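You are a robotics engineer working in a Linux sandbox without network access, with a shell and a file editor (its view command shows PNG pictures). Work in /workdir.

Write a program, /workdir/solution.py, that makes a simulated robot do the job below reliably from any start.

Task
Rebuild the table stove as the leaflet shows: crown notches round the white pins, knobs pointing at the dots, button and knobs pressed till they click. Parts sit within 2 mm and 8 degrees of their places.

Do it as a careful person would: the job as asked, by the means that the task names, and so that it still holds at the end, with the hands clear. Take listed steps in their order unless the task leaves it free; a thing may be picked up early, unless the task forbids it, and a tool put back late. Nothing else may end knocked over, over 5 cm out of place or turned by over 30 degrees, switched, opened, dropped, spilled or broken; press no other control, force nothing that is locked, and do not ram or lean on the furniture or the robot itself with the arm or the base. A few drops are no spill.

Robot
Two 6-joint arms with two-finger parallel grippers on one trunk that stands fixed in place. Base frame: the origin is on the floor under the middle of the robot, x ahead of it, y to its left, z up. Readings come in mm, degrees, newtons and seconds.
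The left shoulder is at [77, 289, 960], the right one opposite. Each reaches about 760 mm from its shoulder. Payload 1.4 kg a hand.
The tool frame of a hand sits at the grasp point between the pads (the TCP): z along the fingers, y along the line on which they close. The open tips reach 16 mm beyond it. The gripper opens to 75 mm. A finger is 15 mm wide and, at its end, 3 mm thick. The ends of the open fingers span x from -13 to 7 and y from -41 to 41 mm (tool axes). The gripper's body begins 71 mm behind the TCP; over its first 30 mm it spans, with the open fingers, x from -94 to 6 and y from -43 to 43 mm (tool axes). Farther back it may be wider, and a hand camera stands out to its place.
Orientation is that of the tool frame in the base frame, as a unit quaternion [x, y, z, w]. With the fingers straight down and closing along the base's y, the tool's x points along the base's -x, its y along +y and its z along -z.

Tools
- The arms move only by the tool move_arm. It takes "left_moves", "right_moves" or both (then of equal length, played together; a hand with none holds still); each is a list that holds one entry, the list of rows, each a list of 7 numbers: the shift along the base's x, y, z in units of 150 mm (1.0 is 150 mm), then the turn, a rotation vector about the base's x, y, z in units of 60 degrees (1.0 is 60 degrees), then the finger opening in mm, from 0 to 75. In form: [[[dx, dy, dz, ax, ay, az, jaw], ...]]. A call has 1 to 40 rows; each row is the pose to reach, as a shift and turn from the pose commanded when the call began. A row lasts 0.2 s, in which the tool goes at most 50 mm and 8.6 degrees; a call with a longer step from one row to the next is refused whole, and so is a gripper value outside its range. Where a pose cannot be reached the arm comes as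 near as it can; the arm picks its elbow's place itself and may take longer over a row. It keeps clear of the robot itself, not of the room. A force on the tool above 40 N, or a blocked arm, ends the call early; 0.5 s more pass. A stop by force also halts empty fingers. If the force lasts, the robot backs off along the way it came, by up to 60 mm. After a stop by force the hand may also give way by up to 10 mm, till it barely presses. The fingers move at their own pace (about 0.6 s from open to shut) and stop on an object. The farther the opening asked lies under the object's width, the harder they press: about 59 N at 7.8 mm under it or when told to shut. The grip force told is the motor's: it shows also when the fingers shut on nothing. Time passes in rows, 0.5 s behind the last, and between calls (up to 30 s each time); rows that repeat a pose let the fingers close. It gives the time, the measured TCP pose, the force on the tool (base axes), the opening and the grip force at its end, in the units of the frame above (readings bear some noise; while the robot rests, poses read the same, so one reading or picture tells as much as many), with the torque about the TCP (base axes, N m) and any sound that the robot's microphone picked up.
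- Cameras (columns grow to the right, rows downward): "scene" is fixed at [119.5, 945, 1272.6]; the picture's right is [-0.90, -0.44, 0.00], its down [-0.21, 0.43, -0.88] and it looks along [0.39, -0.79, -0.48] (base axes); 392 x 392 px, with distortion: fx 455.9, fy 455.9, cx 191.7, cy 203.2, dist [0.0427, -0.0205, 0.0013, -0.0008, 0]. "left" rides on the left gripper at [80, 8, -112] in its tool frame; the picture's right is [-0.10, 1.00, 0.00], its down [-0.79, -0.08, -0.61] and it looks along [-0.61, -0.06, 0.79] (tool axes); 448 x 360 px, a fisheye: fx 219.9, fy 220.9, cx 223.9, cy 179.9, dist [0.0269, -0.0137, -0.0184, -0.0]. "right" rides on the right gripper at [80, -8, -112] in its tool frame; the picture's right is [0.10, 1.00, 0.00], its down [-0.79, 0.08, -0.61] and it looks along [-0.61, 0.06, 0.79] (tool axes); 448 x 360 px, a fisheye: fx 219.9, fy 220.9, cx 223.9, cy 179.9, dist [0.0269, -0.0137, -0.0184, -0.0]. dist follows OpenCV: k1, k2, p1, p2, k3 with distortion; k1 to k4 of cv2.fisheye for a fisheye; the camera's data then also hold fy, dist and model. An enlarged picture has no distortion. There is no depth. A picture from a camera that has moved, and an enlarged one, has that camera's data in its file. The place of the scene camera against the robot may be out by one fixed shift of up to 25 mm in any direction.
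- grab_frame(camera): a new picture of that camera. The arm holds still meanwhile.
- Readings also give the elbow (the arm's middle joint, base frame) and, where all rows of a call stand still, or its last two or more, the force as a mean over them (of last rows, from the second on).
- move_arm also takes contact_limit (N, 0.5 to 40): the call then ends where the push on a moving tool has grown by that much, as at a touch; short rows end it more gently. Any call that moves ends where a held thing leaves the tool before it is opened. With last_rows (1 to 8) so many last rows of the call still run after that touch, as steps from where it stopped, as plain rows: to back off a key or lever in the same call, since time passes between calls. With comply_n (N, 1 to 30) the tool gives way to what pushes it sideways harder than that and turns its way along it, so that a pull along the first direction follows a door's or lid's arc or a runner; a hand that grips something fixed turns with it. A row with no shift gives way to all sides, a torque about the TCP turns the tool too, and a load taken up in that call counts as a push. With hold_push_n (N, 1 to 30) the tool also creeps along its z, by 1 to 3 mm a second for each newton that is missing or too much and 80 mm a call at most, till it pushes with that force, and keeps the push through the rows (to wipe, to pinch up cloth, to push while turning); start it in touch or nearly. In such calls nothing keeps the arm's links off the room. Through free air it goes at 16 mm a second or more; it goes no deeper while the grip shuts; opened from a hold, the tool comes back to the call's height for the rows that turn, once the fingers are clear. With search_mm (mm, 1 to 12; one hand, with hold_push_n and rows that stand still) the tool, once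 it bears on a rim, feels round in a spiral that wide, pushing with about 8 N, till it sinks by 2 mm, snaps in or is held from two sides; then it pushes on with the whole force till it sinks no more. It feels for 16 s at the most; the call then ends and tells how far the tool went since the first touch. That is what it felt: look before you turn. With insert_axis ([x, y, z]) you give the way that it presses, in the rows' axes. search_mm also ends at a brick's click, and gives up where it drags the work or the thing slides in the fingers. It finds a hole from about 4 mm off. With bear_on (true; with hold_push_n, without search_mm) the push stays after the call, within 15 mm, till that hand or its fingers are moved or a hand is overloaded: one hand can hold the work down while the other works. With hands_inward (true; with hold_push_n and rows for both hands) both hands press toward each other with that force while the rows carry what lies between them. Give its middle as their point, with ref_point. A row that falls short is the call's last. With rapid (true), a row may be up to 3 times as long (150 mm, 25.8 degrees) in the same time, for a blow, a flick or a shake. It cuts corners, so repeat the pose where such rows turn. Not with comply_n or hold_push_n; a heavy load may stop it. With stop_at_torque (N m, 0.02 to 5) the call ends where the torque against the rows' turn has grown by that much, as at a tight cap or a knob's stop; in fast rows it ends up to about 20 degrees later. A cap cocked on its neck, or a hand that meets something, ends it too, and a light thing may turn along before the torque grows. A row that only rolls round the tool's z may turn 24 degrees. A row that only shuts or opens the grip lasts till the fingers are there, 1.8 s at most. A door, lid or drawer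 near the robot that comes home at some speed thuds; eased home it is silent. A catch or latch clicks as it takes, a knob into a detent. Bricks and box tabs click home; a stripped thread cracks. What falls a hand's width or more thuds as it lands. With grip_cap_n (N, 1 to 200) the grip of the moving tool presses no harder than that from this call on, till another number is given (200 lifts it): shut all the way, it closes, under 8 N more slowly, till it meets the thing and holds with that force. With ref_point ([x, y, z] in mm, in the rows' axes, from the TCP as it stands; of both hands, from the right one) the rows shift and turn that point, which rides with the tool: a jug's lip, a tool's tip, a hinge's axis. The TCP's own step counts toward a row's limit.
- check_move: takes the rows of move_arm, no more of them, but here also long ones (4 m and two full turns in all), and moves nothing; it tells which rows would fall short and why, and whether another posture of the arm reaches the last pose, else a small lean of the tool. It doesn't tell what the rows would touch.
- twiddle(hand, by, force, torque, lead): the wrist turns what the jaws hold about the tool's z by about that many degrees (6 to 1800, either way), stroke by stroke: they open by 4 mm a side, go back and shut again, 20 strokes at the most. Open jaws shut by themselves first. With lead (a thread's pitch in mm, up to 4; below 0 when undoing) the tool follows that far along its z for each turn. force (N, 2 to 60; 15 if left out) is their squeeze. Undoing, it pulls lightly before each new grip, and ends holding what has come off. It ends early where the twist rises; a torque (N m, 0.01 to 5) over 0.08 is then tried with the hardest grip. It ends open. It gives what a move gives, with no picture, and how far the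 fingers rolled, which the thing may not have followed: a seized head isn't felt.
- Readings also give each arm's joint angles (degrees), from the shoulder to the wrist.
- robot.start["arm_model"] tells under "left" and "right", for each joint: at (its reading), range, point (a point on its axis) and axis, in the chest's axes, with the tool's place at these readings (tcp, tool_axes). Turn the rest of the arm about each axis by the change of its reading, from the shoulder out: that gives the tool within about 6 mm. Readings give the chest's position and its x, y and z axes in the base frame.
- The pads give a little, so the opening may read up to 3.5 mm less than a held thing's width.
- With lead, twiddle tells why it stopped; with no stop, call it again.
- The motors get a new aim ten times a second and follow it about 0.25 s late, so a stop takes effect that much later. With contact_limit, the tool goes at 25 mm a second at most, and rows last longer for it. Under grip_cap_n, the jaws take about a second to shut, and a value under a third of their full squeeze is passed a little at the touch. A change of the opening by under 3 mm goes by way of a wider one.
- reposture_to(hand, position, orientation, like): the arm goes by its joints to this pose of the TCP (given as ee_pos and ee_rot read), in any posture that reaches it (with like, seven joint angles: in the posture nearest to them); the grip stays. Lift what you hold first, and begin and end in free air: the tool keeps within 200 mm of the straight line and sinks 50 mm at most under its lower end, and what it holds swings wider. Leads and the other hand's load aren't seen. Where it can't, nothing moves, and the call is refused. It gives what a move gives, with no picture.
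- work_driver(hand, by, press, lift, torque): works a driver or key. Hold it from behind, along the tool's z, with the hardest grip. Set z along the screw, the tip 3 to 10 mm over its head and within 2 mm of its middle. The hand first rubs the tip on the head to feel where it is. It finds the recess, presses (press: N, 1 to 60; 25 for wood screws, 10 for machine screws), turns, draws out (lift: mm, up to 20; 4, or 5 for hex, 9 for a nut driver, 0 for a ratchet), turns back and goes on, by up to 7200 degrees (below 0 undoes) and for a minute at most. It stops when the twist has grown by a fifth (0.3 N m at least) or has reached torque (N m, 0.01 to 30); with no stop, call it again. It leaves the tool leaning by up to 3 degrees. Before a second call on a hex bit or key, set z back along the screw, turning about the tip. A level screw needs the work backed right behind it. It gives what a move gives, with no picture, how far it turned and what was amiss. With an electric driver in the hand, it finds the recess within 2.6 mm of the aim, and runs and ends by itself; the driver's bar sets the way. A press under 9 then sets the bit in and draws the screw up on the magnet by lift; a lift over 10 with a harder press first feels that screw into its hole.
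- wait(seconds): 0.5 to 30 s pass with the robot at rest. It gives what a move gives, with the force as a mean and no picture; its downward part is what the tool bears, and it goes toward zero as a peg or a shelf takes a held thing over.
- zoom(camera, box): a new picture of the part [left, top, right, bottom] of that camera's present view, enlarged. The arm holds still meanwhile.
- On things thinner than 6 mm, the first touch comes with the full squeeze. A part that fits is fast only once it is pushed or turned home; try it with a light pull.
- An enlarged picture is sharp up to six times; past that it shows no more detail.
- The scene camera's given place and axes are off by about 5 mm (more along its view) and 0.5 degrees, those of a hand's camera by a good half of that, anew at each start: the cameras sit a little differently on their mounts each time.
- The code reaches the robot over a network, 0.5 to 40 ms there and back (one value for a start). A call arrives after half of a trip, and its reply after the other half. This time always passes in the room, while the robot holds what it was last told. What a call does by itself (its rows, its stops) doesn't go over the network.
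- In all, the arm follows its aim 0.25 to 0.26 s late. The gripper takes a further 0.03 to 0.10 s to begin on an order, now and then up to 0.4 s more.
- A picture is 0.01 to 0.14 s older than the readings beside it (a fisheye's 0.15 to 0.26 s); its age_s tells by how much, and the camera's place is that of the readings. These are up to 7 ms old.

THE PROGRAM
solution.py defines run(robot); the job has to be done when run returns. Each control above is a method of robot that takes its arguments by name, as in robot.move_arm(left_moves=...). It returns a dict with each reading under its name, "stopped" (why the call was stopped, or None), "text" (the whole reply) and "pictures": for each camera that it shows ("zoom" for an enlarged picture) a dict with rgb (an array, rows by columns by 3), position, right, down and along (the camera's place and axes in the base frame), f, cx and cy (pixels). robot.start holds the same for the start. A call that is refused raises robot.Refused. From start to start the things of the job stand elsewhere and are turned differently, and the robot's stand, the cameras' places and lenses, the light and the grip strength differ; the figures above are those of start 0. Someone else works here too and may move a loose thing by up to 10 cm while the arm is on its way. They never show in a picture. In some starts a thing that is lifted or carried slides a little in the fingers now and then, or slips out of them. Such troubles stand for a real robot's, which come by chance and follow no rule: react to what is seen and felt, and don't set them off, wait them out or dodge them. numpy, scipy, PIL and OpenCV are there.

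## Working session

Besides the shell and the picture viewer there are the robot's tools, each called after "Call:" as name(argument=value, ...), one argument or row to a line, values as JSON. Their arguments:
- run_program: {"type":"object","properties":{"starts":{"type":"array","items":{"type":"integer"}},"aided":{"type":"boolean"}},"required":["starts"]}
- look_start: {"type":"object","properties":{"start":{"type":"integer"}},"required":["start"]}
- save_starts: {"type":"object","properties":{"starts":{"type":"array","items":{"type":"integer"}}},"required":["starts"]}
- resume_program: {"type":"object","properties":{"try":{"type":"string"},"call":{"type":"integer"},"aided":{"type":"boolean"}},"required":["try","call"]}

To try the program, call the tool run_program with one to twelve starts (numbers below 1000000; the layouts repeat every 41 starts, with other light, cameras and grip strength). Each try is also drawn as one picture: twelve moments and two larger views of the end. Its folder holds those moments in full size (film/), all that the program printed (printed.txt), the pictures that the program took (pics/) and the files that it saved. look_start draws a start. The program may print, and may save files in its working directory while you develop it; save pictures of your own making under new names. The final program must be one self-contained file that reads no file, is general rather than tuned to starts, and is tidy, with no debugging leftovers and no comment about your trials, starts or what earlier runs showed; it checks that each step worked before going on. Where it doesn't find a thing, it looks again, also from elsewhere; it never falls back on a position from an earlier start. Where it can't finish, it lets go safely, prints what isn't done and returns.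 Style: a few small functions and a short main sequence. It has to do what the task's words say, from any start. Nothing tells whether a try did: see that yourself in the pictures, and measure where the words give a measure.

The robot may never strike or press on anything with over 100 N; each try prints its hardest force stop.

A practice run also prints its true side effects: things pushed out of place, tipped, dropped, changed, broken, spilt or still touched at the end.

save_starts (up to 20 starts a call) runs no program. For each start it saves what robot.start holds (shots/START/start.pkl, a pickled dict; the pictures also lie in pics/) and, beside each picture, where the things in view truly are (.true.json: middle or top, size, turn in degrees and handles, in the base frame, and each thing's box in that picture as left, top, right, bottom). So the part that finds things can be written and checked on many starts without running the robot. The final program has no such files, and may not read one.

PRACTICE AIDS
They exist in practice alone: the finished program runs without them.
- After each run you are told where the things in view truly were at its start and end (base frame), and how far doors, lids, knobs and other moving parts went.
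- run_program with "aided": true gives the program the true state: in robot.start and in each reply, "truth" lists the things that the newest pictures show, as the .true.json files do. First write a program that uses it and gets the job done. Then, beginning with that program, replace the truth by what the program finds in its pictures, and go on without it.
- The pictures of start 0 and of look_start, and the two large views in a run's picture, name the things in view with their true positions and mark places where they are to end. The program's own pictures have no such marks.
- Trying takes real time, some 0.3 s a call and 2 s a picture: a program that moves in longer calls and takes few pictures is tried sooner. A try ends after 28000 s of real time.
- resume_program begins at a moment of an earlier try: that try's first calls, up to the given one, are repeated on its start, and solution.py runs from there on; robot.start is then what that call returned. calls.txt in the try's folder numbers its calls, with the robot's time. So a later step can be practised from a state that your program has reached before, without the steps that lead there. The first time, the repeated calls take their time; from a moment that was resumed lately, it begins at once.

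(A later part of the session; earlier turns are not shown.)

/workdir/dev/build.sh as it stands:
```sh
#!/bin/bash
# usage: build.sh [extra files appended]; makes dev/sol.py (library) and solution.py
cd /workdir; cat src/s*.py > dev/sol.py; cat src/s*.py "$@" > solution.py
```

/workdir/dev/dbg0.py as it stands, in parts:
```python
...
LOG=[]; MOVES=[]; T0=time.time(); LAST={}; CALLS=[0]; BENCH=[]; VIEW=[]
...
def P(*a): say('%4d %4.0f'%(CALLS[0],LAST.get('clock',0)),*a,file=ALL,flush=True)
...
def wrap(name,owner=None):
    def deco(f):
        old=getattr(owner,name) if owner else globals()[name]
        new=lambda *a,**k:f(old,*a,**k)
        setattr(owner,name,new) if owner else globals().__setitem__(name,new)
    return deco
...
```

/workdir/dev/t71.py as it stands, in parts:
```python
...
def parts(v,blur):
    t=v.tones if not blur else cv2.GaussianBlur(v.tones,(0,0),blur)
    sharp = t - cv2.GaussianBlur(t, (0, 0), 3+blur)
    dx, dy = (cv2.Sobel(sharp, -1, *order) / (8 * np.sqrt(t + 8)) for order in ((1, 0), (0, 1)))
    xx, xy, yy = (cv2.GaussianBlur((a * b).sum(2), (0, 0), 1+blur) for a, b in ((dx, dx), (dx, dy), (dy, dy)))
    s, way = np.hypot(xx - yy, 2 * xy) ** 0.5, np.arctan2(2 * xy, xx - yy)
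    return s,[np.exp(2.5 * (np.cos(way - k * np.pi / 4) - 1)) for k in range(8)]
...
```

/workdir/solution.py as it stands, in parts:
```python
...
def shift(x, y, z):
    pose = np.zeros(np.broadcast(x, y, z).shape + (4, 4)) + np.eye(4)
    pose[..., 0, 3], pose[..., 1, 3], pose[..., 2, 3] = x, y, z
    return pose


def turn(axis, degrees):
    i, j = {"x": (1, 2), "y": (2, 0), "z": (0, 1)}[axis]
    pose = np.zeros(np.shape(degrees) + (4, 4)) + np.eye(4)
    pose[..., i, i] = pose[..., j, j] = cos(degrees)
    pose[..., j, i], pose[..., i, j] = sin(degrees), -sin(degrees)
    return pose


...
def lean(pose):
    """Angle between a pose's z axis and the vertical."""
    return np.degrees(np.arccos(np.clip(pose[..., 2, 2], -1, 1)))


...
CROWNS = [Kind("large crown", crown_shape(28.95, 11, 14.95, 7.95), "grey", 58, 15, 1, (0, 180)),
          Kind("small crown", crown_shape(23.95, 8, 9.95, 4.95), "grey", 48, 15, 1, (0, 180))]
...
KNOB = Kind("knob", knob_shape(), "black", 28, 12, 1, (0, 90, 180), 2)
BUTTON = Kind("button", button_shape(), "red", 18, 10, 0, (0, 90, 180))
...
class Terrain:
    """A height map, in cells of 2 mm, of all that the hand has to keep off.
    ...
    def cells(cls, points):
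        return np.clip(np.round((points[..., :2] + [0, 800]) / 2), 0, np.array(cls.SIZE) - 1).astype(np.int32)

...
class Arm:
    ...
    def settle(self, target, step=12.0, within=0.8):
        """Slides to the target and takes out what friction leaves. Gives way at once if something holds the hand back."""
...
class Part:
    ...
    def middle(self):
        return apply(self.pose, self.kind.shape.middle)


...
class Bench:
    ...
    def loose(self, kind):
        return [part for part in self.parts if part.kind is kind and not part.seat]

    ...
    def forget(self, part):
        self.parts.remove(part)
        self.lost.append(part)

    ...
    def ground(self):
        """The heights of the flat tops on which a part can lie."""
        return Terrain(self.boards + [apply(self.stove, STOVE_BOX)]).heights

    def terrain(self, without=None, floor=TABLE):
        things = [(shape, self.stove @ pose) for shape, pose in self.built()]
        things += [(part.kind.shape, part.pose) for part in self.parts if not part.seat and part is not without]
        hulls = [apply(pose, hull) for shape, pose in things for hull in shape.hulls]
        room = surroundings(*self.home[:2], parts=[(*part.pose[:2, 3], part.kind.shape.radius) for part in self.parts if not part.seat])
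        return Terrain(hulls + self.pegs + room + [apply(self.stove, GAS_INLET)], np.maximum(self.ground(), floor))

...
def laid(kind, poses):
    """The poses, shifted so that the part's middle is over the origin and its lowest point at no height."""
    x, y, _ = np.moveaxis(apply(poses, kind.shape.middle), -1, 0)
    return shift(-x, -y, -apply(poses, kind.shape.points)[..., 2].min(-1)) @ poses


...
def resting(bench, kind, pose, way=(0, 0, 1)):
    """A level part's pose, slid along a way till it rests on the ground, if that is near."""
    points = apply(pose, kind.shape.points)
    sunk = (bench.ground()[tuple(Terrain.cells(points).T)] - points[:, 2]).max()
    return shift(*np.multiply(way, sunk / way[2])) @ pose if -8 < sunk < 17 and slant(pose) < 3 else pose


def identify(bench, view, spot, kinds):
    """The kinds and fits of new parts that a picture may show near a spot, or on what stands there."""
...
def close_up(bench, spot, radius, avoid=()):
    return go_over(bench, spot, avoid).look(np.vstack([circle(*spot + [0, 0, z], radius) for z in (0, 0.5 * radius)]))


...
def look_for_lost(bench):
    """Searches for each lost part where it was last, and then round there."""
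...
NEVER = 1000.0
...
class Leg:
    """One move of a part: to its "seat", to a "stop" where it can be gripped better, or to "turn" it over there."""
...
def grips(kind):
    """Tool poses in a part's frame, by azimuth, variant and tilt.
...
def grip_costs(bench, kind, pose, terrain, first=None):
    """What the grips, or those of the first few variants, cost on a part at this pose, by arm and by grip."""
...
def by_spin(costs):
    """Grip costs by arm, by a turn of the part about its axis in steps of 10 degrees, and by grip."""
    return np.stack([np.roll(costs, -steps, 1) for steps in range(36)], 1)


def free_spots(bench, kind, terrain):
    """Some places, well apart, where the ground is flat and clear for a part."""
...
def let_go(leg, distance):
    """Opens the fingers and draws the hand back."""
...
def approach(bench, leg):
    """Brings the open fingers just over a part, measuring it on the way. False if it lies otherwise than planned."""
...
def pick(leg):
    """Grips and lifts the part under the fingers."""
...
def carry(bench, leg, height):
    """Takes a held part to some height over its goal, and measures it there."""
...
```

```bash
cd /workdir; cat src/s9b_act.py
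```

```text
# ---------------------------------------------------------------- measuring from close by

def outline(kind, pose, margin):
    """Points round a part, for aiming the camera."""
    return apply(pose, np.vstack([circle(0, 0, z, kind.shape.radius + margin) for z in (-margin / 2, kind.shape.height + margin / 2)]))


def track(view, kind, pose, play, axis=None):
    """Fits a part that should lie within play of a pose, and level unless its axis is given."""
    def merit(fit):
        return fit.score - (0 if axis is None else 0.015 * lean(inv(pose) @ fit.pose))

    leeway = (4, 4, kind.spin_leeway, 3, 3, 3)
    fit = closest(refine(view, kind.shape, pose, (4, 3, 2, 2), leeway), close_in(view, kind.shape, pose, leeway))
    if fit.score < 0.72:
        tilts = from_twist(np.array([(a, b, 0, 0, 0, 0) for a in (0, -9, 9) for b in (0, -9, 9)], float))
        fit = max(fit, best_fit(view, kind, pose @ tilts, play), key=merit)
    if fit.score < 0.5:
        fit = max(fit, *(close_in(view, kind.shape, shift(*step) @ pose, leeway) for step in circle(0, 0, 0, 3.5)[::2]), key=merit)
    fit.pose = matched(fit.pose, pose, kind.turns * (kind.turns > 1))
    fit = steadied(view, kind, fit, axis)
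    fit = right_side_up(view, kind, fit) if axis is None else fit
    return headed(view, kind, fit, 0.2) if facing(view, kind, fit.pose) > cos(55) else fit


def measure_loose(bench, arm, part):
    """Measures a part that lies before the hand."""
    view = arm.look(outline(part.kind, part.pose, 14))
    hide_by_stove(bench, view, part.middle)
    for other in bench.parts:
        if not other.seat and norm(other.pose[:3, 3] - view.eye) < norm(part.pose[:3, 3] - view.eye) - 20:
            view.cover(hulls_of(other.kind, other.pose))
    fit = track(view, part.kind, part.pose, 14)
    if belief(view, part.kind, fit) < 0.7:
        raise Mishap(f"the {part.kind.name} is not where it lay")
    part.pose = fit.pose


def holds(arm, kind):
    return arm.jaw == 0 and max(0.5 * kind.shape.height * (kind is not SUPPORT), 1.2) < arm.gap < kind.width + 12


def swung(leg, degrees):
    """A held part's poses in the tool frame, should it swing between the pads by these angles."""
    pinch = shift(*leg.part.kind.pinch)
    return pinch @ turn("y", degrees) @ inv(pinch) @ leg.held


def measure_held(leg):
    """Measures how a part lies in the fingers."""
    arm, kind = leg.arm, leg.part.kind
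    if not holds(arm, kind):
        raise Dropped
    view = arm.look(outline(kind, arm.tool @ leg.held, 6))
    pose = arm.tool @ leg.held
    fit = track(view, kind, pose, 6, pose[:3, 2])
    if fit.score < 0.5:
        likeliest = best_fit(view, kind, arm.tool @ swung(leg, np.arange(-60, 61, 10)), 10).pose
        fit = closest(fit, track(view, kind, likeliest, 3, pose[:3, 2]))
    if fit.score < 0.3:
        raise Mishap(f"the {kind.name} can't be made out in the fingers")
    leg.held = inv(arm.tool) @ fit.pose


def seat_seen(bench, leg, seat, pose):
    """Measures the stove round a seat, the part being at this pose. Returns where the part has to go."""
    view = leg.arm.look(apply(bench.stove @ seat.pose, circle(0, 0, 0, 110)))
    view.cover(hulls_of(seat.kind, pose))
    shape, fits = Assembly(bench.built(), seat.pose[:3, 3], 220), []
    for play in (0, 3, 6, 12) if leg.stove is not None else (3, 0, 6, 12):
        guess = bench.stove if leg.stove is None else leg.stove
        guess = search(view, shape, guess[None], play)[0] if play else guess
        fits.append(close_in(view, shape, guess, (0.7, 0.7, 1, 4, 4, 3), bench.stove))
        if fits[-1].score > 0.6:
            break
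    if closest(*fits).score < 0.3:
        raise Mishap("the stove is not where it stood")
    leg.stove = closest(*fits).pose
    return leg.stove @ inv(bench.stove) @ leg.goal


def misplacement(bench, leg):
    """A fitted part's tilt and turn against its seat, its shift across and along the camera's view, and its fit's doubt.

    The shift along the view is told by the part's size in the picture, so it counts less if that is small.
    """
    kind, view = leg.part.kind, leg.arm.look(outline(leg.part.kind, leg.part.pose, 12))
    fit = track(view, kind, leg.part.pose, 8)
    goal = seat_seen(bench, leg, leg.part.seat, fit.pose)
    turned = to_twist(inv(goal) @ matched(fit.pose, goal, kind.turns))
    off, ray = apply(fit.pose, kind.shape.middle) - apply(goal, kind.shape.middle), view.eye - goal[:3, 3]
    along = abs(off @ unit(ray)) * min(1, 12 * kind.shape.radius / norm(ray))
    return np.array([norm(turned[:2]), abs(turned[2]), norm(np.cross(off, unit(ray))), along, 1 - fit.score])


def sits_right(bench, leg):
    return all(misplacement(bench, leg) < (6, 5.5, 2.4, 4.5, 0.7))


# ---------------------------------------------------------------- looking the stove over

def find_stove_again(bench):
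    """Looks for the stove from above, in case it was pushed."""
    shape, eyes = Assembly(bench.built(), np.zeros(3), 300), []
    for _ in range(2):
        view = close_up(bench, bench.stove[:3, 3], 300, eyes)
        poses = search(view, shape, bench.stove @ turn("z", np.arange(-24, 25, 1.5)), 120)[:3]
        fit = closest(*(close_in(view, shape, pose, (0.7, 0.7, 2, 5, 5, 3)) for pose in [bench.stove, *poses]))
        if fit.score > 0.4:
            if apart(fit.pose, bench.stove)[0] > 5 or apart(fit.pose, bench.stove)[1] > 1.5:
                bench.stove = shift(*fit.pose[:2, 3], STOVE_TOP) @ turn("z", heading(fit.pose))
            break
        eyes.append(view.eye)
    for part in bench.fitted(bench.seats):
        part.pose = bench.stove @ part.seat.pose


def shows_under(arm, ring, cap):
    """Whether the brass of a flame ring shows under its cap."""
    view = arm.look(outline(cap.kind, cap.pose, 12))
    pose = track(view, cap.kind, cap.pose, 8).pose
    view.cover(hulls_of(cap.kind, pose))
    return colour_share(view, ring.kind, pose @ inv(cap.seat.pose) @ ring.seat.pose) > 0.15


def still_fitted(bench, part):
    """Whether a part is on its seat. If a first look says no, two from other sides must say yes. What is covered is trusted."""
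    caps, eyes = [other for other in bench.fitted_over(part.seat) if other.kind in CAPS], []

    def looks_right():
        arm = go_over(bench, part.middle, eyes, aslant=True)
        eyes.append(apply(arm.tool, EYE))
        return shows_under(arm, part, caps[0]) if caps else sits_right(bench, Leg(0, arm=arm, part=part, goal=part.pose))

    covered = bench.in_the_way(part.seat) or (part.kind in CROWNS and bench.fitted_over(part.seat))
    return bool(covered) or looks_right() or (looks_right() and looks_right())


def review(bench):
    """Checks the stove and all that is fitted to it. A part that has come off is fitted anew, and so is all above it."""
    find_stove_again(bench)
    look_for_lost(bench)
    for part in bench.fitted(bench.seats[::-1]):
        if not still_fitted(bench, part):
            print(f"The {part.kind.name} has come off its seat.")
            for other in bench.fitted_over(part.seat):
                other.seat = None
            bench.forget(part)
            look_for_lost(bench)
    bench.doubted = False


# ---------------------------------------------------------------- picking up and setting down

def backed_off(tool, distance):
    """The tool's pose drawn back, as steeply as the plane between its fingers allows."""
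    return shift(*distance * unit(np.array([0, 0, 1]) - tool[2, 1] * tool[:3, 1])) @ tool


def lower(arm, target):
    """Slides gently to the target, till it is there or something holds the hand up. Returns by how much it fell short."""
    for _ in range(4):
        before = arm.tool[2, 3] - target[2, 3]
        touched = arm.slide(target, 4, contact_limit=16)["stopped"]
        short = arm.tool[2, 3] - target[2, 3]
        if apart(arm.tool, target)[0] < 0.9 or short > max(1.5, before - 0.5) or (short > 4.5 and not touched):
            break
    return short


def let_go(leg, distance):
    """Opens the fingers and draws the hand back."""
    arm, part = leg.arm, leg.part
    if leg.held is not None:
        part.pose, leg.held = arm.tool @ leg.held, None
    arm.set_jaw(max(opening(part.kind), arm.gap + 8 * (arm.jaw == 0)), 2)
    arm.slide(backed_off(arm.tool, distance))


def hidden_by_base(part, tool):
    """How far the tool has to go ahead till the robot's base no longer hides a part from its camera."""
    front, side, top = ROBOT_BASE[0].max(0)
    eye, edge = apply(tool, EYE), part.middle - [min(part.kind.shape.radius, 30) + 6, 0, 0]
    share = (eye[2] - top) / (eye[2] - edge[2])
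    x, y, _ = eye + share * (edge - eye)
    return np.clip((front - x) / (1 - share), 0, 70) if 0 < share < 1 and abs(y) < side + 20 else 0


def approach(bench, leg):
    """Brings the open fingers just over a part, measuring it on the way. False if it lies otherwise than planned."""
    arm, part, planned = leg.arm, leg.part, leg.part.pose

    def over(distance):
        return backed_off(part.pose @ leg.grip, distance)

    bench.use(arm)
    arm.jaw, ahead = opening(part.kind), hidden_by_base(part, over(hover(part.kind)))
    if not arm.travel(shift(ahead, 0, ahead) @ over(hover(part.kind)), bench.terrain()):
        raise Mishap(f"the hand didn't get to the {part.kind.name}")
    measure_loose(bench, arm, part)
    distance, turned = apart(part.pose, planned)
    if distance > 9 or turned > 7:
        return False
    if ahead:
        arm.settle(over(hover(part.kind)))
    if lower(arm, over(24)) > 4:
        raise Mishap(f"the hand didn't get down to the {part.kind.name}")
    if part.kind is not SUPPORT and not hidden_by_base(part, arm.tool):
        measure_loose(bench, arm, part)
    lower(arm, over(21))
    return apart(part.pose, planned)[1] < 15


def pick(leg):
    """Grips and lifts the part under the fingers."""
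    arm, part, kind = leg.arm, leg.part, leg.part.kind
    to_spare = np.clip(0.75 * (kind.shape.height - apply(leg.grip, kind.pinch)[2]), 1.8, 5)
    if lower(arm, part.pose @ leg.grip) < to_spare:
        arm.set_jaw(0)
    if not holds(arm, kind):
        raise Mishap(f"the fingers missed the {kind.name}")
    leg.held = inv(arm.tool) @ part.pose
    arm.slide(raised(arm.tool, hover(kind)))
    if not holds(arm, kind):
        raise Dropped


def has_room(bench, leg):
    """Whether the hand can bring its part to the goal, the part having perhaps swung in the fingers."""
    tool = leg.goal @ inv(leg.held)
    depth = bench.terrain(without=leg.part).depth(apply(tool, hand_points(leg.arm.gap)[14:]), 6).max()
    return leg.arm.leeway(tool) > -1 and (lean(leg.grip @ leg.held) < 6 or depth < 2)


def final_pose(bench, leg):
    """The tool's pose with its part on the goal. Where there is no room for that, the part is put there as it hangs."""
    if has_room(bench, leg):
        return leg.goal @ inv(leg.held)
    tool, points = leg.goal @ leg.grip, leg.part.kind.shape.points
    return raised(tool, max(apply(leg.goal, points)[:, 2].min() - apply(tool @ leg.held, points)[:, 2].min(), 0))


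def carry(bench, leg, height):
    """Takes a held part to some height over its goal, and measures it there."""
    load = apply(swung(leg, [-12, 0, 12]), leg.part.kind.shape.points[::7])
    arrived = leg.arm.travel(raised(final_pose(bench, leg), height), bench.terrain(without=leg.part), load)
    measure_held(leg)
    if not arrived:
        raise Mishap(f"the hand didn't get there with the {leg.part.kind.name}")


def set_down(bench, leg):
    """Lowers a held part till it bears on the ground at its goal."""
    tool = final_pose(bench, leg)
    leg.arm.settle(raised(tool, 8))
    leg.arm.slide(raised(tool, -4), 3)


def put_back(bench, leg, origin):
    """Takes a part that is still held to where it came from."""
    leg.goal = origin
    leg.arm.slide(raised(leg.arm.tool, 30))
    with suppress(*MISHAPS):
        carry(bench, leg, 45)
    if holds(leg.arm, leg.part.kind):
        set_down(bench, leg)


# ---------------------------------------------------------------- fitting parts to the stove

def aim(bench, leg, seat):
    """Brings a held part right over its seat; it is set level before it comes near. Returns the tool's pose for the seated part."""
    arm = leg.arm
    for _ in range(6):
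        if not has_room(bench, leg):
            raise Mishap(f"the {seat.kind.name} has turned too far in the fingers")
        target = seat_seen(bench, leg, seat, arm.tool @ leg.held) @ inv(leg.held)
        aside, (distance, turned) = norm((arm.tool - target)[:2, 3]), apart(arm.tool, raised(target, seat.depth + 4))
        arm.settle(raised(target, seat.depth + (4 if turned < 5 else hover(seat.kind) - 30)), 8, 0.5)
        if aside < 1.2 and distance < 4 and turned < 2:
            break
        measure_held(leg)
    if turned >= 5:
        raise Mishap(f"the {seat.kind.name} keeps turning in the fingers")
    return target


def insert(arm, target, seat):
    """Lowers a part by 9 mm from the rim of its seat; where it catches, tries all round. Returns at which try it went in."""
    above = arm.aim
    for count, (x, y, _) in enumerate(np.vstack([np.zeros(3), circle(0, 0, 0, 1.7)[::3], circle(0, 0, 0, 3.2)[1::2]]), 1):
        if x or y:
            arm.settle(shift(x, y, seat.depth + 3) @ target, 4, 0.6)
        arm.slide(shift(x, y, seat.depth - 9) @ target, 2.5)
        *aside, high = (arm.tool - shift(x, y, 0) @ target)[:3, 3]
        if high + max(norm(aside) - 2, 0) / 2 < max(seat.depth - 3.3, 1.8):
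            return count
        arm.play(np.array([above] * 2))
    return None


def clicked(arm):
    """Whether a catch was heard to take, and not to come undone since."""
    return max(arm.sounds.rfind("snap"), arm.sounds.rfind("click")) > arm.sounds.rfind("pop")


def press(arm, target, seat):
    """Pushes an inserted part home, a knob or the button till it clicks, and eases off. Whether that worked."""
    flush, clicks = raised(arm.aim, 9 - seat.depth), seat.kind in CONTROLS

    def home():
        return clicked(arm) if clicks else arm.tool[2, 3] - target[2, 3] < 2.2

    for beyond in (6, 11, 17) if clicks else (4, 9):
        if not home():
            arm.play(raised(flush, np.linspace((arm.aim - flush)[2, 3], -beyond, 5)[[1, 2, 3, 4, 4]]))
    done = home()
    arm.play(raised(flush, np.full(2, -4.5 if clicks else -2)))
    return done


def press_with_fingertips(leg, seat, grasp):
    """Pushes a knob or the button, which has popped loose as it was let go from this grasp, till it clicks again."""
    arm, part = leg.arm, leg.part
    touching = shift(*apply(part.pose, [0, 0, part.kind.shape.height]) - apply(grasp, [3, 0, 16])) @ grasp
    arm.set_jaw(0)
    arm.settle(raised(touching, 8))
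    arm.slide(raised(touching, 1), 3)
    press(arm, touching, seat)
    arm.slide(raised(touching, 30))
    let_go(leg, 15)
    if not clicked(arm):
        raise Mishap(f"the {part.kind.name} doesn't click")


def fit_part(bench, leg, seat):
    """Sets a held part into its seat and checks it there."""
    arm, part = leg.arm, leg.part
    for _ in range(2):
        target, arm.sounds = aim(bench, leg, seat), ""
        tries = insert(arm, target, seat)
        bench.doubted |= part.kind in CAPS and tries != 1
        if tries and press(arm, target, seat):
            break
        arm.slide(raised(target, seat.depth + 25))
        measure_held(leg)
    else:
        raise Mishap(f"the {part.kind.name} doesn't go in")
    grasp = arm.tool
    let_go(leg, hover(part.kind))
    if part.kind in CONTROLS and not clicked(arm):
        press_with_fingertips(leg, seat, grasp)
    part.seat = seat
    bench.doubted |= not sits_right(bench, leg) or not bench.empty_seats()


def move(bench, leg, seat):
    """Carries out a leg. After a mishap the hand is empty, and the part has to be looked for anew."""
    part, tried = leg.part, [leg.part.pose @ leg.grip]
    try:
        if not approach(bench, leg):
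            return
        origin = part.pose
        pick(leg)
        tried.append(leg.goal @ leg.grip)
        carry(bench, leg, hover(part.kind) + (seat.depth - 30 if leg.way == "seat" else -10))
        if leg.way == "seat":
            return fit_part(bench, leg, seat)
        set_down(bench, leg)
        let_go(leg, hover(part.kind))
        if leg.way == "turn":
            bench.forget(part)
    except MISHAPS as mishap:
        bench.mishaps.append(tried[0 if isinstance(mishap, Dropped) else -1])
        bench.doubted |= len(tried) > 1 or part.middle[2] > STOVE_TOP
        with suppress(*MISHAPS):
            if holds(leg.arm, part.kind):
                put_back(bench, leg, origin)
        bench.forget(part)
        let_go(leg, 25)
        raise


def advance(bench, seat):
    """Carries out the next leg toward filling a seat; what lies in the way goes first. False if no part is found for it."""
    look_for_lost(bench)
    look_all_over(bench, seat.kind)
    parts = bench.in_the_way(seat)
    if parts:
        leg = plan(bench, parts[0], seat if len(parts) == 1 and parts[0].kind is seat.kind else None)
    elif bench.loose(seat.kind):
        leg = cheapest(plan(bench, part, seat) for part in bench.loose(seat.kind))
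    else:
        return False
    if leg.cost >= NEVER:
        bench.forget(leg.part)
        raise Mishap(f"no grip was found for the {leg.part.kind.name}")
    move(bench, leg, seat)
    return True


def rebuild(bench):
    """Fills the seats in their order, by as many legs and new tries as it takes, and looks the result over."""
    tries = Counter()
    while (bench.empty_seats() or bench.doubted) and max(tries.values(), default=0) < 24:
        seat = next(iter(bench.empty_seats()), None)
        tries[seat] += 1
        try:
            if bench.doubted:
                review(bench)
            elif not advance(bench, seat):
                break
        except MISHAPS as mishap:
            print("Trying again:", mishap)


def run(robot):
    arms = [Arm(robot, "left"), Arm(robot, "right")]
    try:
        bench = Bench(arms, *study_stove(arms))
        survey(bench)
        rebuild(bench)
        bench.use(None)
        undone = [seat.kind.name for seat in bench.empty_seats()] + (["the last check"] if bench.doubted else [])
        print("Not done: " + ", ".join(undone) if undone else "The stove is rebuilt.")
    except MISHAPS as mishap:
        print("The stove is not rebuilt:", mishap)
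```

```bash
cd /workdir; dev/build.sh; cat dev/dbg1.py; ls dev/dbg*; cat src/s9a_plan.py
```

```text
# ---- development: probe the self-collision check, then flip parts on purpose
def flip(bench,part,leaning):
    kind=part.kind; terrain=bench.terrain(without=part); start=grip_costs(bench,kind,resting(bench,kind,part.pose),terrain,1); best=(NEVER,)
    for spot in free_spots(bench,CROWNS[0],terrain)[2:14:2]:
        if spot[2]>760: continue
        for az,h in product(range(0,360,45),(45,65)):
            goal=shift(*spot+[0,0,h])@turn('z',az)@laid(kind,turn('y',leaning)); tot=h/3+start[:,None]+by_spin(grip_costs(bench,kind,goal,terrain,1))
            k,steps,*g=np.unravel_index(tot.argmin(),tot.shape)
            if tot.min()<best[0]: best=(tot.min(),Leg(tot.min(),'stop',bench.arms[k],part,grips(kind)[tuple(g)],goal@turn('z',10*steps)))
    if best[0]>=NEVER: return P('no flip for',kind.name)
    leg=best[1]; P('FLIP',kind.name,leaning,leg.goal[:3,3].round())
    if not approach(bench,leg) and not approach(bench,leg): return
    pick(leg); carry(bench,leg,40); leg.arm.settle(leg.goal@inv(leg.held)); let_go(leg,40); bench.forget(part); look_for_lost(bench)
@wrap('survey')
def _(old,bench):
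    old(bench)
    for part,leaning in zip([p for k in (CROWNS[1],CAPS[0],CAPS[1],KNOB,BUTTON) for p in bench.loose(k)],(120,120,120,120,110,120)):
        try: flip(bench,part,leaning)
        except Mishap as m: P('flip failed',m)
dev/dbg0.py
dev/dbg1.py
dev/dbg2.py
dev/dbg3.py


# ---------------------------------------------------------------- choosing grips and stops

AZIMUTHS, TILTS = np.arange(5, 360, 10), np.arange(-180, 180, 5)
NEVER = 1000.0


@dataclass
class Leg:
    """One move of a part: to its "seat", to a "stop" where it can be gripped better, or to "turn" it over there."""
    cost: float
    way: str = None
    arm: Arm = None
    part: Part = None
    grip: np.ndarray = None     # the tool's pose in the part's frame
    goal: np.ndarray = None
    stove: np.ndarray = None    # the stove's pose as this arm has last seen it
    held: np.ndarray = None     # the part's pose in the tool frame, from the grip till the fingers open


def variants(kind):
    """Rows of a grip's offset from the axis, its rise over the waist, its added tilt, and what it costs."""
    if kind is SUPPORT:
        return np.array([(60.5, 0, 0, 0), (-60.5, 0, 0, 0)])
    return np.array([(0, 0, 0, 0), (-5, 0, 0, 3), (-5, 2, 2, 4), (-5, 3.5, 3.5, 6), (-5, 3.3, 1.7, 6.5), (-5, 3, 0, 7)])


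def grips(kind):
    """Tool poses in a part's frame, by azimuth, variant and tilt.

    A pan support is held deep between the pads, at its near or its far corner. Any other part is held across its middle
    or, where room is short, with the very fingertips.
    """
    offsets, rises, extra, _ = variants(kind).T[..., None]
    sign = 1 if kind is SUPPORT else np.sign(TILTS)
    waists = np.where(abs(TILTS) > 90, min(kind.waist, kind.shape.height - 7), kind.waist) + rises
    hands = shift(sign * offsets, 0, waists) @ turn("y", 180 - TILTS - sign * extra) @ inv(shift(*kind.pinch))
    return turn("z", AZIMUTHS[:, None, None]) @ hands


def opening(kind):
    return kind.width + (16 if kind is SUPPORT else 10)


def hover(kind):
    return 80 if kind is SUPPORT else 55


def obliqueness(tools):
    """How far from the vertical the camera looks at the fingertips."""
    return lean(tools @ turn("y", 148))


def clearance_costs(bench, tools, gaps, terrain):
    """What poses of the hand cost: for coming near things, for leaning, for a blocked view, and for mishaps there."""
    tips = apply(tools, np.vstack([hand_points(gap)[:14] for gap in gaps]))
    rest = apply(tools, hand_points(max(gaps))[14:])
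    costs = np.square(2 * np.clip(terrain.depth(tips, 2).max(-1) + 1.5, 0, None)) + 0.4 * np.clip(terrain.depth(tips, 6).max(-1), 0, 30)
    costs += 2 * np.square(np.clip(terrain.depth(rest, 2).max(-1), 0, None)) + np.square(np.clip(terrain.depth(rest, 6).max(-1) + 6, 0, 5.5))
    costs += 0.1 * np.clip(terrain.depth(rest, 16).max(-1) + 15, 0, 30)
    costs += np.square((180 - lean(tools)) / 35) + 2 * (obliqueness(tools) / 75) ** 4
    costs += 8 * ~unhidden(apply(tools, [10, 0, 3]), apply(tools, EYE), terrain)
    costs[costs > 55] = NEVER
    for tool in bench.mishaps:
        costs += 5 * np.exp(-np.square((tools - tool)[..., :3, :] / [0.5, 0.5, 0.5, 30]).sum((-1, -2)))
    return costs


def reach_costs(arm, kind, tools):
    leeway, room = np.minimum(arm.leeway(tools), arm.leeway(raised(tools, hover(kind)))), arm.room(tools)
    costs = 6 * np.exp(-np.maximum(leeway, 0) / 5) + 15 * np.exp(-room / 8) + 2 * np.minimum(room, 0) ** 2
    return np.where((leeway > 1.5) & (room > -9), costs, NEVER)


def grip_costs(bench, kind, pose, terrain, first=None):
    """What the grips, or those of the first few variants, cost on a part at this pose, by arm and by grip."""
    tools = pose @ grips(kind)[:, :first]
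    downward, costs = lean(tools) > 97, np.full((2,) + tools.shape[:3], NEVER, np.float32)
    costs[:, downward] = (clearance_costs(bench, tools[downward], (kind.width, opening(kind)), terrain)
                          + [reach_costs(arm, kind, tools[downward]) for arm in bench.arms])
    return costs


def handicap(kind):
    """What a grip costs by itself."""
    return variants(kind)[:, 3:] + NEVER * (kind is SUPPORT) * (AZIMUTHS[:, None, None] % 90 != 45)


def by_spin(costs):
    """Grip costs by arm, by a turn of the part about its axis in steps of 10 degrees, and by grip."""
    return np.stack([np.roll(costs, -steps, 1) for steps in range(36)], 1)


def free_spots(bench, kind, terrain):
    """Some places, well apart, where the ground is flat and clear for a part."""
    ground, room = bench.ground(), disc(kind.shape.radius + 9)
    flat = cv2.dilate(terrain.heights, room) - cv2.erode(ground, room) < 1
    places = Terrain.places(ground)[::10, ::10][flat[::10, ::10]]
    places = places[(places[:, 0] > bench.boards[0][:, 0].min()) & (places[:, 0] < 620) & (places[:, 1] > -380) & (places[:, 1] < 560)]
    spots = []
    for place in sorted(places, key=lambda place: np.hypot(place[0] - 330, place[1])):
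        if all(norm(place - spot) > 38 + 0.12 * abs(place[1]) for spot in spots):
            spots.append(place)
    return spots[:40]


def stops(bench, kind, terrain):
    """Free spots, each with what the grips cost on a part that stands there."""
    return [(shift(*spot), grip_costs(bench, kind, shift(*spot), terrain, 1 + (kind is SUPPORT)))
            for spot in free_spots(bench, kind, terrain)]


def toppling(kind, rest):
    """What it costs to let a part go so that it topples to this lean: by the tool's tilt, and by the grip's."""
    off = abs((TILTS[:, None] - TILTS - rest + 180) % 360 - 180) / (30 if 90 in kind.rests and kind not in RINGS else 65)
    return np.where(off <= 1, 8 * off ** 2, NEVER)


def turn_over(bench, part, start, places):
    """The first leg of the cheapest way to get a part upright, by setting it down in other attitudes."""
    kind, hands = part.kind, np.array([costs[:, :, 0] for _, costs in places])     # by spot, arm, azimuth and tilt
    rests = (0,) if kind in RINGS else kind.rests + (-90,) * (90 in kind.rests)
    falls = np.array([toppling(kind, rest) for rest in rests])
    later = np.full((len(rests), len(places), 1, 36, 1), NEVER)
    later[0] = hands.min((1, 2, 3), keepdims=True) / 2
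    for _ in range(3):
        puts = hands + later
        onward = (puts.min((1, 3))[..., None] + falls[:, None]).min((0, 2))        # by arm and the grip's tilt
        for r, rest in enumerate(rests[1:], 1):
            picks = hands + np.roll(onward, rest // 5, 1)[:, None]
            later[r] = picks.min((1, 2, 3) if rest == 180 else (1, 3), keepdims=True) + 8
    totals = start + onward[:, None, None]
    k, *grip = np.unravel_index(totals.argmin(), totals.shape)
    ends = puts[:, :, k] + falls[:, None, None, :, grip[2]]
    r, spot, azimuth, tilt = np.unravel_index(ends.argmin(), ends.shape)
    leaning = TILTS[tilt] - TILTS[grip[2]]
    ahead = kind.width / 2 * (1 - cos(leaning - rests[r])) * np.sign(sin(rests[r] - leaning))
    goal = turn("z", AZIMUTHS[azimuth]) @ shift(ahead, 0, 0) @ laid(kind, turn("y", -leaning) @ turn("z", -AZIMUTHS[grip[0]]))
    return Leg(totals.min() + 10, "turn", bench.arms[k], part, grips(kind)[tuple(grip)], places[spot][0] @ goal)


def plan(bench, part, seat):
    """The first leg of the cheapest way to bring a part to its seat or, if there is none, off the stove."""
    kind, terrain = part.kind, bench.terrain(without=part)
    if not kind.turns and lean(part.pose) < 50:     # a round part is turned so that some grips lie square to the stove
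        part.pose = matched(part.pose, bench.stove @ turn("z", AZIMUTHS[0]))
    start = grip_costs(bench, kind, resting(bench, kind, part.pose), terrain) + handicap(kind)
    if lean(part.pose) > 50:
        return turn_over(bench, part, start, stops(bench, kind, terrain))

    def leg(way, goal, costs):
        totals = start[:, None] + costs
        k, steps, *grip = np.unravel_index(totals.argmin(), totals.shape)
        return Leg(totals.min(), way, bench.arms[k], part, grips(kind)[tuple(grip)], goal @ turn("z", 10 * steps))

    if not seat:
        return cheapest(leg("stop", pose, by_spin(costs)) for pose, costs in stops(bench, kind, terrain) if pose[2, 3] < STOVE_TOP)
    seated = by_spin(grip_costs(bench, kind, bench.stove @ seat.pose, terrain) + 6 * (obliqueness(grips(kind)) / 70) ** 8)
    seated += NEVER * (np.arange(36) * kind.turns % 36 > 0)[:, None, None, None]
    last = seated.min(1, keepdims=True) + handicap(kind)
    legs = [leg("seat", bench.stove @ seat.pose, seated)]
    if legs[0].cost > start.min() + last.min() + 4:
        for pose, costs in stops(bench, kind, terrain):
            costs = by_spin(costs)
            legs.append(leg("stop", pose, costs + 3 + (costs + last).min((0, 2, 3, 4), keepdims=True)))
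    return cheapest(legs)


def cheapest(legs):
    return min(legs, key=lambda leg: leg.cost)
```

```bash
cd /workdir; cat src/s1_geo.py src/s6_arm.py
```

```text
"""Rebuilds the table stove in the leaflet's order: crowns, flame rings, caps, pan supports, button and knobs.

Each arm is first calibrated on pictures of the stove. Every part is then found by fitting its shape to the hand
camera's pictures, measured again in the fingers, set on its seat and checked there. Units: mm, degrees, newtons.
Poses are 4 x 4 matrices; most functions also take arrays of them.
"""
from collections import Counter
from contextlib import suppress
from dataclasses import dataclass, replace
from functools import cached_property
from itertools import product

import cv2
import numpy as np
from numpy.linalg import inv, norm
from scipy.optimize import least_squares
from scipy.spatial.transform import Rotation


# ---------------------------------------------------------------- geometry

def sin(degrees):
    return np.sin(np.radians(degrees))


def cos(degrees):
    return np.cos(np.radians(degrees))


def angle(y, x):
    return np.degrees(np.arctan2(y, x))


def unit(v):
    return v / (norm(v, axis=-1, keepdims=True) + 1e-12)


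def shift(x, y, z):
    pose = np.zeros(np.broadcast(x, y, z).shape + (4, 4)) + np.eye(4)
    pose[..., 0, 3], pose[..., 1, 3], pose[..., 2, 3] = x, y, z
    return pose


def turn(axis, degrees):
    i, j = {"x": (1, 2), "y": (2, 0), "z": (0, 1)}[axis]
    pose = np.zeros(np.shape(degrees) + (4, 4)) + np.eye(4)
    pose[..., i, i] = pose[..., j, j] = cos(degrees)
    pose[..., j, i], pose[..., i, j] = sin(degrees), -sin(degrees)
    return pose


def pose_of(rotation, position):
    pose = shift(*np.moveaxis(np.asarray(position, float), -1, 0))
    pose[..., :3, :3] = rotation.as_matrix()
    return pose


def from_twist(twist):
    """The pose for six numbers: a rotation vector, then a shift."""
    return pose_of(Rotation.from_rotvec(twist[..., :3], degrees=True), twist[..., 3:])


def to_twist(pose):
    return np.concatenate([Rotation.from_matrix(pose[..., :3, :3]).as_rotvec(degrees=True), pose[..., :3, 3]], -1)


def apply(pose, points):
    points = np.asarray(points, float)
    origin = pose[..., :3, 3] if points.ndim == 1 else pose[..., None, :3, 3]
    return points @ np.swapaxes(pose[..., :3, :3], -1, -2) + origin


def apart(a, b):
    """Distance and angle between two poses."""
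    twist = to_twist(inv(a) @ b)
    return norm(twist[3:]), norm(twist[:3])


def lean(pose):
    """Angle between a pose's z axis and the vertical."""
    return np.degrees(np.arccos(np.clip(pose[..., 2, 2], -1, 1)))


def heading(pose):
    return angle(pose[..., 1, 0] - pose[..., 0, 1], pose[..., 0, 0] + pose[..., 1, 1])


def slant(pose):
    """By how much a pose's z axis is off the vertical or the horizontal."""
    return abs((lean(pose) + 45) % 90 - 45)


def matched(pose, like, turns=0):
    """The pose, turned about its axis by steps of a full turn / turns, or freely, to lie nearest to another."""
    step = 360 / turns if turns else 1e-6
    return pose @ turn("z", step * np.round(heading(inv(pose) @ like) / step))


def raised(pose, height):
    return shift(0, 0, height) @ pose


# ---------------------------------------------------------------- an arm with its camera

class Mishap(Exception):
    """A step went wrong in a way that a new look and a new plan may mend."""


class Dropped(Mishap):
    def __str__(self):
        return "the part slipped out of the fingers"


MISHAPS = (Mishap, ValueError, cv2.error)   # a fit that goes astray may end in a numerical error


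class Arm:
    """Moves by true poses: what the motors read is corrected by the flaws that calibration has found.

    flaws: ten numbers for the joints' sag, a twist of the camera on its mount, and a shift of the tool.
    """

    def __init__(self, robot, side):
        self.robot, self.side = robot, side
        self.foot = np.array([60.0, 300.0 if side == "left" else -300.0, 960.0])
        self.flaws, self.jaw, self.sounds, self.white = np.zeros(19), 75.0, "", np.ones(3)
        self.note(robot.start)
        self.aim = self.reading
        self.fisheye = robot.start["pictures"][side]
        self.mount = inv(self.reading) @ self.camera_reading(self.fisheye)

    @staticmethod
    def camera_reading(picture):
        axes = np.transpose([picture["right"], picture["down"], picture["along"]])
        return pose_of(Rotation.from_matrix(axes), picture["position"])

    def note(self, reply):
        self.reading = pose_of(Rotation.from_quat(reply[self.side + "_ee_rot"]), reply[self.side + "_ee_pos"])
        self.gap = reply[self.side + "_finger_gap"]

    @property
    def joints(self):
        return inverse(self.foot, self.reading)

    @property
    def tool(self):
        return self.tool_at(self.joints)

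    @property
    def lens(self):
        """The camera's pose in the tool frame."""
        return self.mount @ from_twist(self.flaws[10:16])

    def tool_at(self, joints):
        return forward(self.foot, joints + sag(self.flaws, joints) + nudge(joints, self.flaws[16:]))

    def joints_near(self, tool):
        joints = inverse(self.foot + self.flaws[16:], tool)
        return joints - sag(self.flaws, joints - sag(self.flaws, joints))

    def joints_for(self, tool):
        """The joint readings at which the tool truly has this pose."""
        joints = wanted = self.joints_near(tool)
        for _ in range(5):
            joints = joints + wanted - self.joints_near(self.tool_at(np.maximum(joints, JOINT_LOW - 4)))
        if apart(self.tool_at(joints), tool)[0] > 2:
            raise Mishap("a place is out of the arm's reach")
        return joints

    def leeway(self, tool):
        """Degrees that are left to the nearest limit of a joint, as it reads or as it truly stands."""
        read, true = self.joints_near(tool), inverse(self.foot, tool)
        steady = 0.33 * (read[..., 2] - ELBOW_OFFSET) - abs(true - read - sag(self.flaws, read))[..., 2]
        both = np.array([read, true])
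        return np.minimum(np.minimum(both - JOINT_LOW, JOINT_HIGH - both).min((0, -1)), 2 * steady)

    def room(self, tool):
        """Millimetres that are left till the arm refuses to bring the hand any nearer to the robot's base."""
        x, y, z = np.moveaxis(apply(forward(self.foot, self.joints_near(tool)), HAND_BALLS[:, :3]), -1, 0)
        return (norm(np.maximum([x - 153, abs(y) - 416, z - 842], 0), axis=0) - HAND_BALLS[:, 3]).min(-1)

    def rows(self, readings):
        turns = Rotation.from_matrix(readings[:, :3, :3] @ self.aim[:3, :3].T).as_rotvec(degrees=True)
        rows = np.c_[(readings[:, :3, 3] - self.aim[:3, 3]) / 150, turns / 60, np.full(len(turns), self.jaw)]
        return {self.side + "_moves": [rows.tolist()]}

    def play(self, readings, **options):
        """Commands these poses, one a row."""
        try:
            reply = self.robot.move_arm(**self.rows(readings), **options)
        except self.robot.Refused as refusal:
            raise Mishap(f"a move was refused: {refusal}") from None
        self.note(reply)
        self.sounds += reply["text"].partition("heard:")[2].partition("\n")[0]
        self.aim = self.reading if reply["stopped"] or "out of reach" in reply["text"] else readings[-1]
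        if "left the tool" in reply["text"]:
            raise Dropped
        return reply

    def slide(self, target, step=12.0, **options):
        """Moves on a straight line by as much as the tool is off the target, and comes to rest."""
        end = forward(self.foot, self.joints_for(target))
        way = end[:3, 3] - self.reading[:3, 3]
        spin = Rotation.from_matrix(end[:3, :3] @ self.reading[:3, :3].T).as_rotvec(degrees=True)
        count = int(max(norm(way) / step, norm(spin) / 5)) + 1
        parts = np.minimum(np.arange(1, count + 3)[:, None] / count, 1)
        turned = Rotation.from_rotvec(parts * spin, degrees=True) * Rotation.from_matrix(self.aim[:3, :3])
        return self.play(pose_of(turned, self.aim[:3, 3] + parts * way), **options)

    def settle(self, target, step=12.0, within=0.8):
        """Slides to the target and takes out what friction leaves. Gives way at once if something holds the hand back."""
        for _ in range(3):
            if self.slide(target, step)["stopped"] or apart(self.aim, self.reading)[0] > 11.5:
                self.play(self.aim @ from_twist(np.outer([0.3, 0.65, 1, 1], to_twist(inv(self.aim) @ self.reading))))
                raise Mishap("something is in the hand's way")
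            if apart(self.tool, target)[0] < within:
                break

    def route(self, target, terrain, points):
        """Poses to command, by the joints, on a way that the shoulder lifts just enough to clear the terrain."""
        start, end = inverse(self.foot, self.aim), self.joints_for(target)
        options = []
        for lift in range(0, 33, 4):
            corners = np.array([start, start, end, end]) - np.outer([0, lift, lift, 0], np.eye(6)[1])
            way = np.vstack([np.linspace(a, b, 30) for a, b in zip(corners, corners[1:])])
            depth = terrain.depth(apply(self.tool_at(way[30:60]), points), 16).max()
            options.append((max(depth + 15, 0) + lift / 100, way))
        way = min(options, key=lambda option: option[0])[1]
        poses = forward(self.foot, way)
        steps = to_twist(inv(poses[:-1]) @ poses[1:])
        rows = np.cumsum(np.r_[0, np.maximum(norm(steps[:, 3:], axis=1) / 40, norm(steps[:, :3], axis=1) / 7) + 1e-9])
        count = int(rows[-1]) + 1
        times = np.r_[np.arange(1, count), count - 0.3, count, count, count] * rows[-1] / count
        return forward(self.foot, np.stack([np.interp(times, rows, joint) for joint in way.T], 1))

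    def travel(self, target, terrain, load=()):
        """Goes to a pose in free air; load: points, in the tool frame, of what the hand holds."""
        points = np.vstack([hand_points(self.gap), np.reshape(load, (-1, 3))])
        for attempt in range(3):
            poses = self.route(target, terrain, points)
            stopped = any(self.play(chunk)["stopped"] for chunk in np.array_split(poses, len(poses) // 24 + 1))
            distance, turned = apart(self.tool, target)
            if distance < 7 and turned < 2.5:
                return True
            self.aim = self.reading
            if stopped and attempt:
                break
        return False

    def set_jaw(self, opening, rows=1, **options):
        self.jaw = float(np.clip(opening, 0, 75))
        return self.play(np.array([self.aim] * rows), **options)

    def look(self, points):
        """An enlarged picture that takes in these points."""
        x, y, z = apply(inv(self.tool @ self.lens), points).T
        spread = self.fisheye["f"] * np.arctan2(np.hypot(x, y), z) / np.hypot(x, y)
        pixels = np.c_[self.fisheye["cx"] + x * spread, self.fisheye["cy"] + y * spread]
        size = np.array(np.shape(self.fisheye["rgb"])[1::-1])
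        low, high = np.clip(pixels.min(0), 0, size), np.clip(pixels.max(0), 0, size)
        half = np.clip((high - low).max() / 2, 38, 160)
        middle = np.clip((low + high) / 2, half, size - half)
        picture = self.robot.zoom(camera=self.side, box=np.r_[middle - half, middle + half].tolist())["pictures"]["zoom"]
        self.reading = self.camera_reading(picture) @ inv(self.mount)
        view = View(picture, self.tool @ self.lens, self.white)
        view.cover([apply(self.tool, hull) for hull in finger_hulls(self.gap)])
        return view
```

```bash
cd /workdir
cat > dev/dbg4.py <<'E'


# ---- development: pictures of knobs and the button, upright and upside down
def flip(bench,part,leaning):
    kind=part.kind; terrain=bench.terrain(without=part); start=grip_costs(bench,kind,resting(bench,kind,part.pose),terrain,1); best=(NEVER,)
    for spot in free_spots(bench,CROWNS[0],terrain)[2:20:2]:
        if spot[2]>760: continue
        for az in range(0,360,45):
            goal=shift(*spot+[0,0,2])@turn('z',az)@laid(kind,turn('y',leaning)); tot=start[:,None]+by_spin(grip_costs(bench,kind,goal,terrain,1))
            k,steps,*g=np.unravel_index(tot.argmin(),tot.shape)
            if tot.min()<best[0]: best=(tot.min(),Leg(tot.min(),'stop',bench.arms[k],part,grips(kind)[tuple(g)],goal@turn('z',10*steps)))
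    if best[0]>=NEVER: return P('no flip for',kind.name)
    leg=best[1]; P('FLIP',kind.name,leaning,leg.goal[:3,3].round())
    if not approach(bench,leg) and not approach(bench,leg): return
    pick(leg); carry(bench,leg,40); leg.arm.settle(leg.goal@inv(leg.held)); let_go(leg,40); bench.forget(part); look_for_lost(bench)
def views_of(bench,part,label):
    bench.parts.remove(part); eyes=[]; spot=np.r_[part.middle[:2],bench.ground()[tuple(Terrain.cells(part.middle))]]
    for n in range(4):
        v=close_up(bench,spot,52,eyes); identify(bench,v,spot,[part.kind]); eyes.append(v.eye); LOG[v.n]['label']=label
    bench.parts.append(part)
@wrap('rebuild')
def _(old,bench):
    for kind in (BUTTON,KNOB):
        part=min(bench.loose(kind),key=lambda p:norm(p.middle[:2]-(350,0))); views_of(bench,part,'up')
        try:
            for leaning in (90,180,180):
                part=bench.loose(kind)[-1]
                if lean(part.pose)<150: flip(bench,part,leaning)
            views_of(bench,bench.loose(kind)[-1],'after')
        except (Mishap,IndexError) as m: P('flip failed',m)
    LOG[:]=[e for e in LOG if 'spot' in e and set(e['kinds'])&{'knob','button'}]
E
dev/build.sh dev/dbg0.py dev/dbg4.py; python -c "import ast;ast.parse(open('solution.py').read())"
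```

```text
(no output)
```

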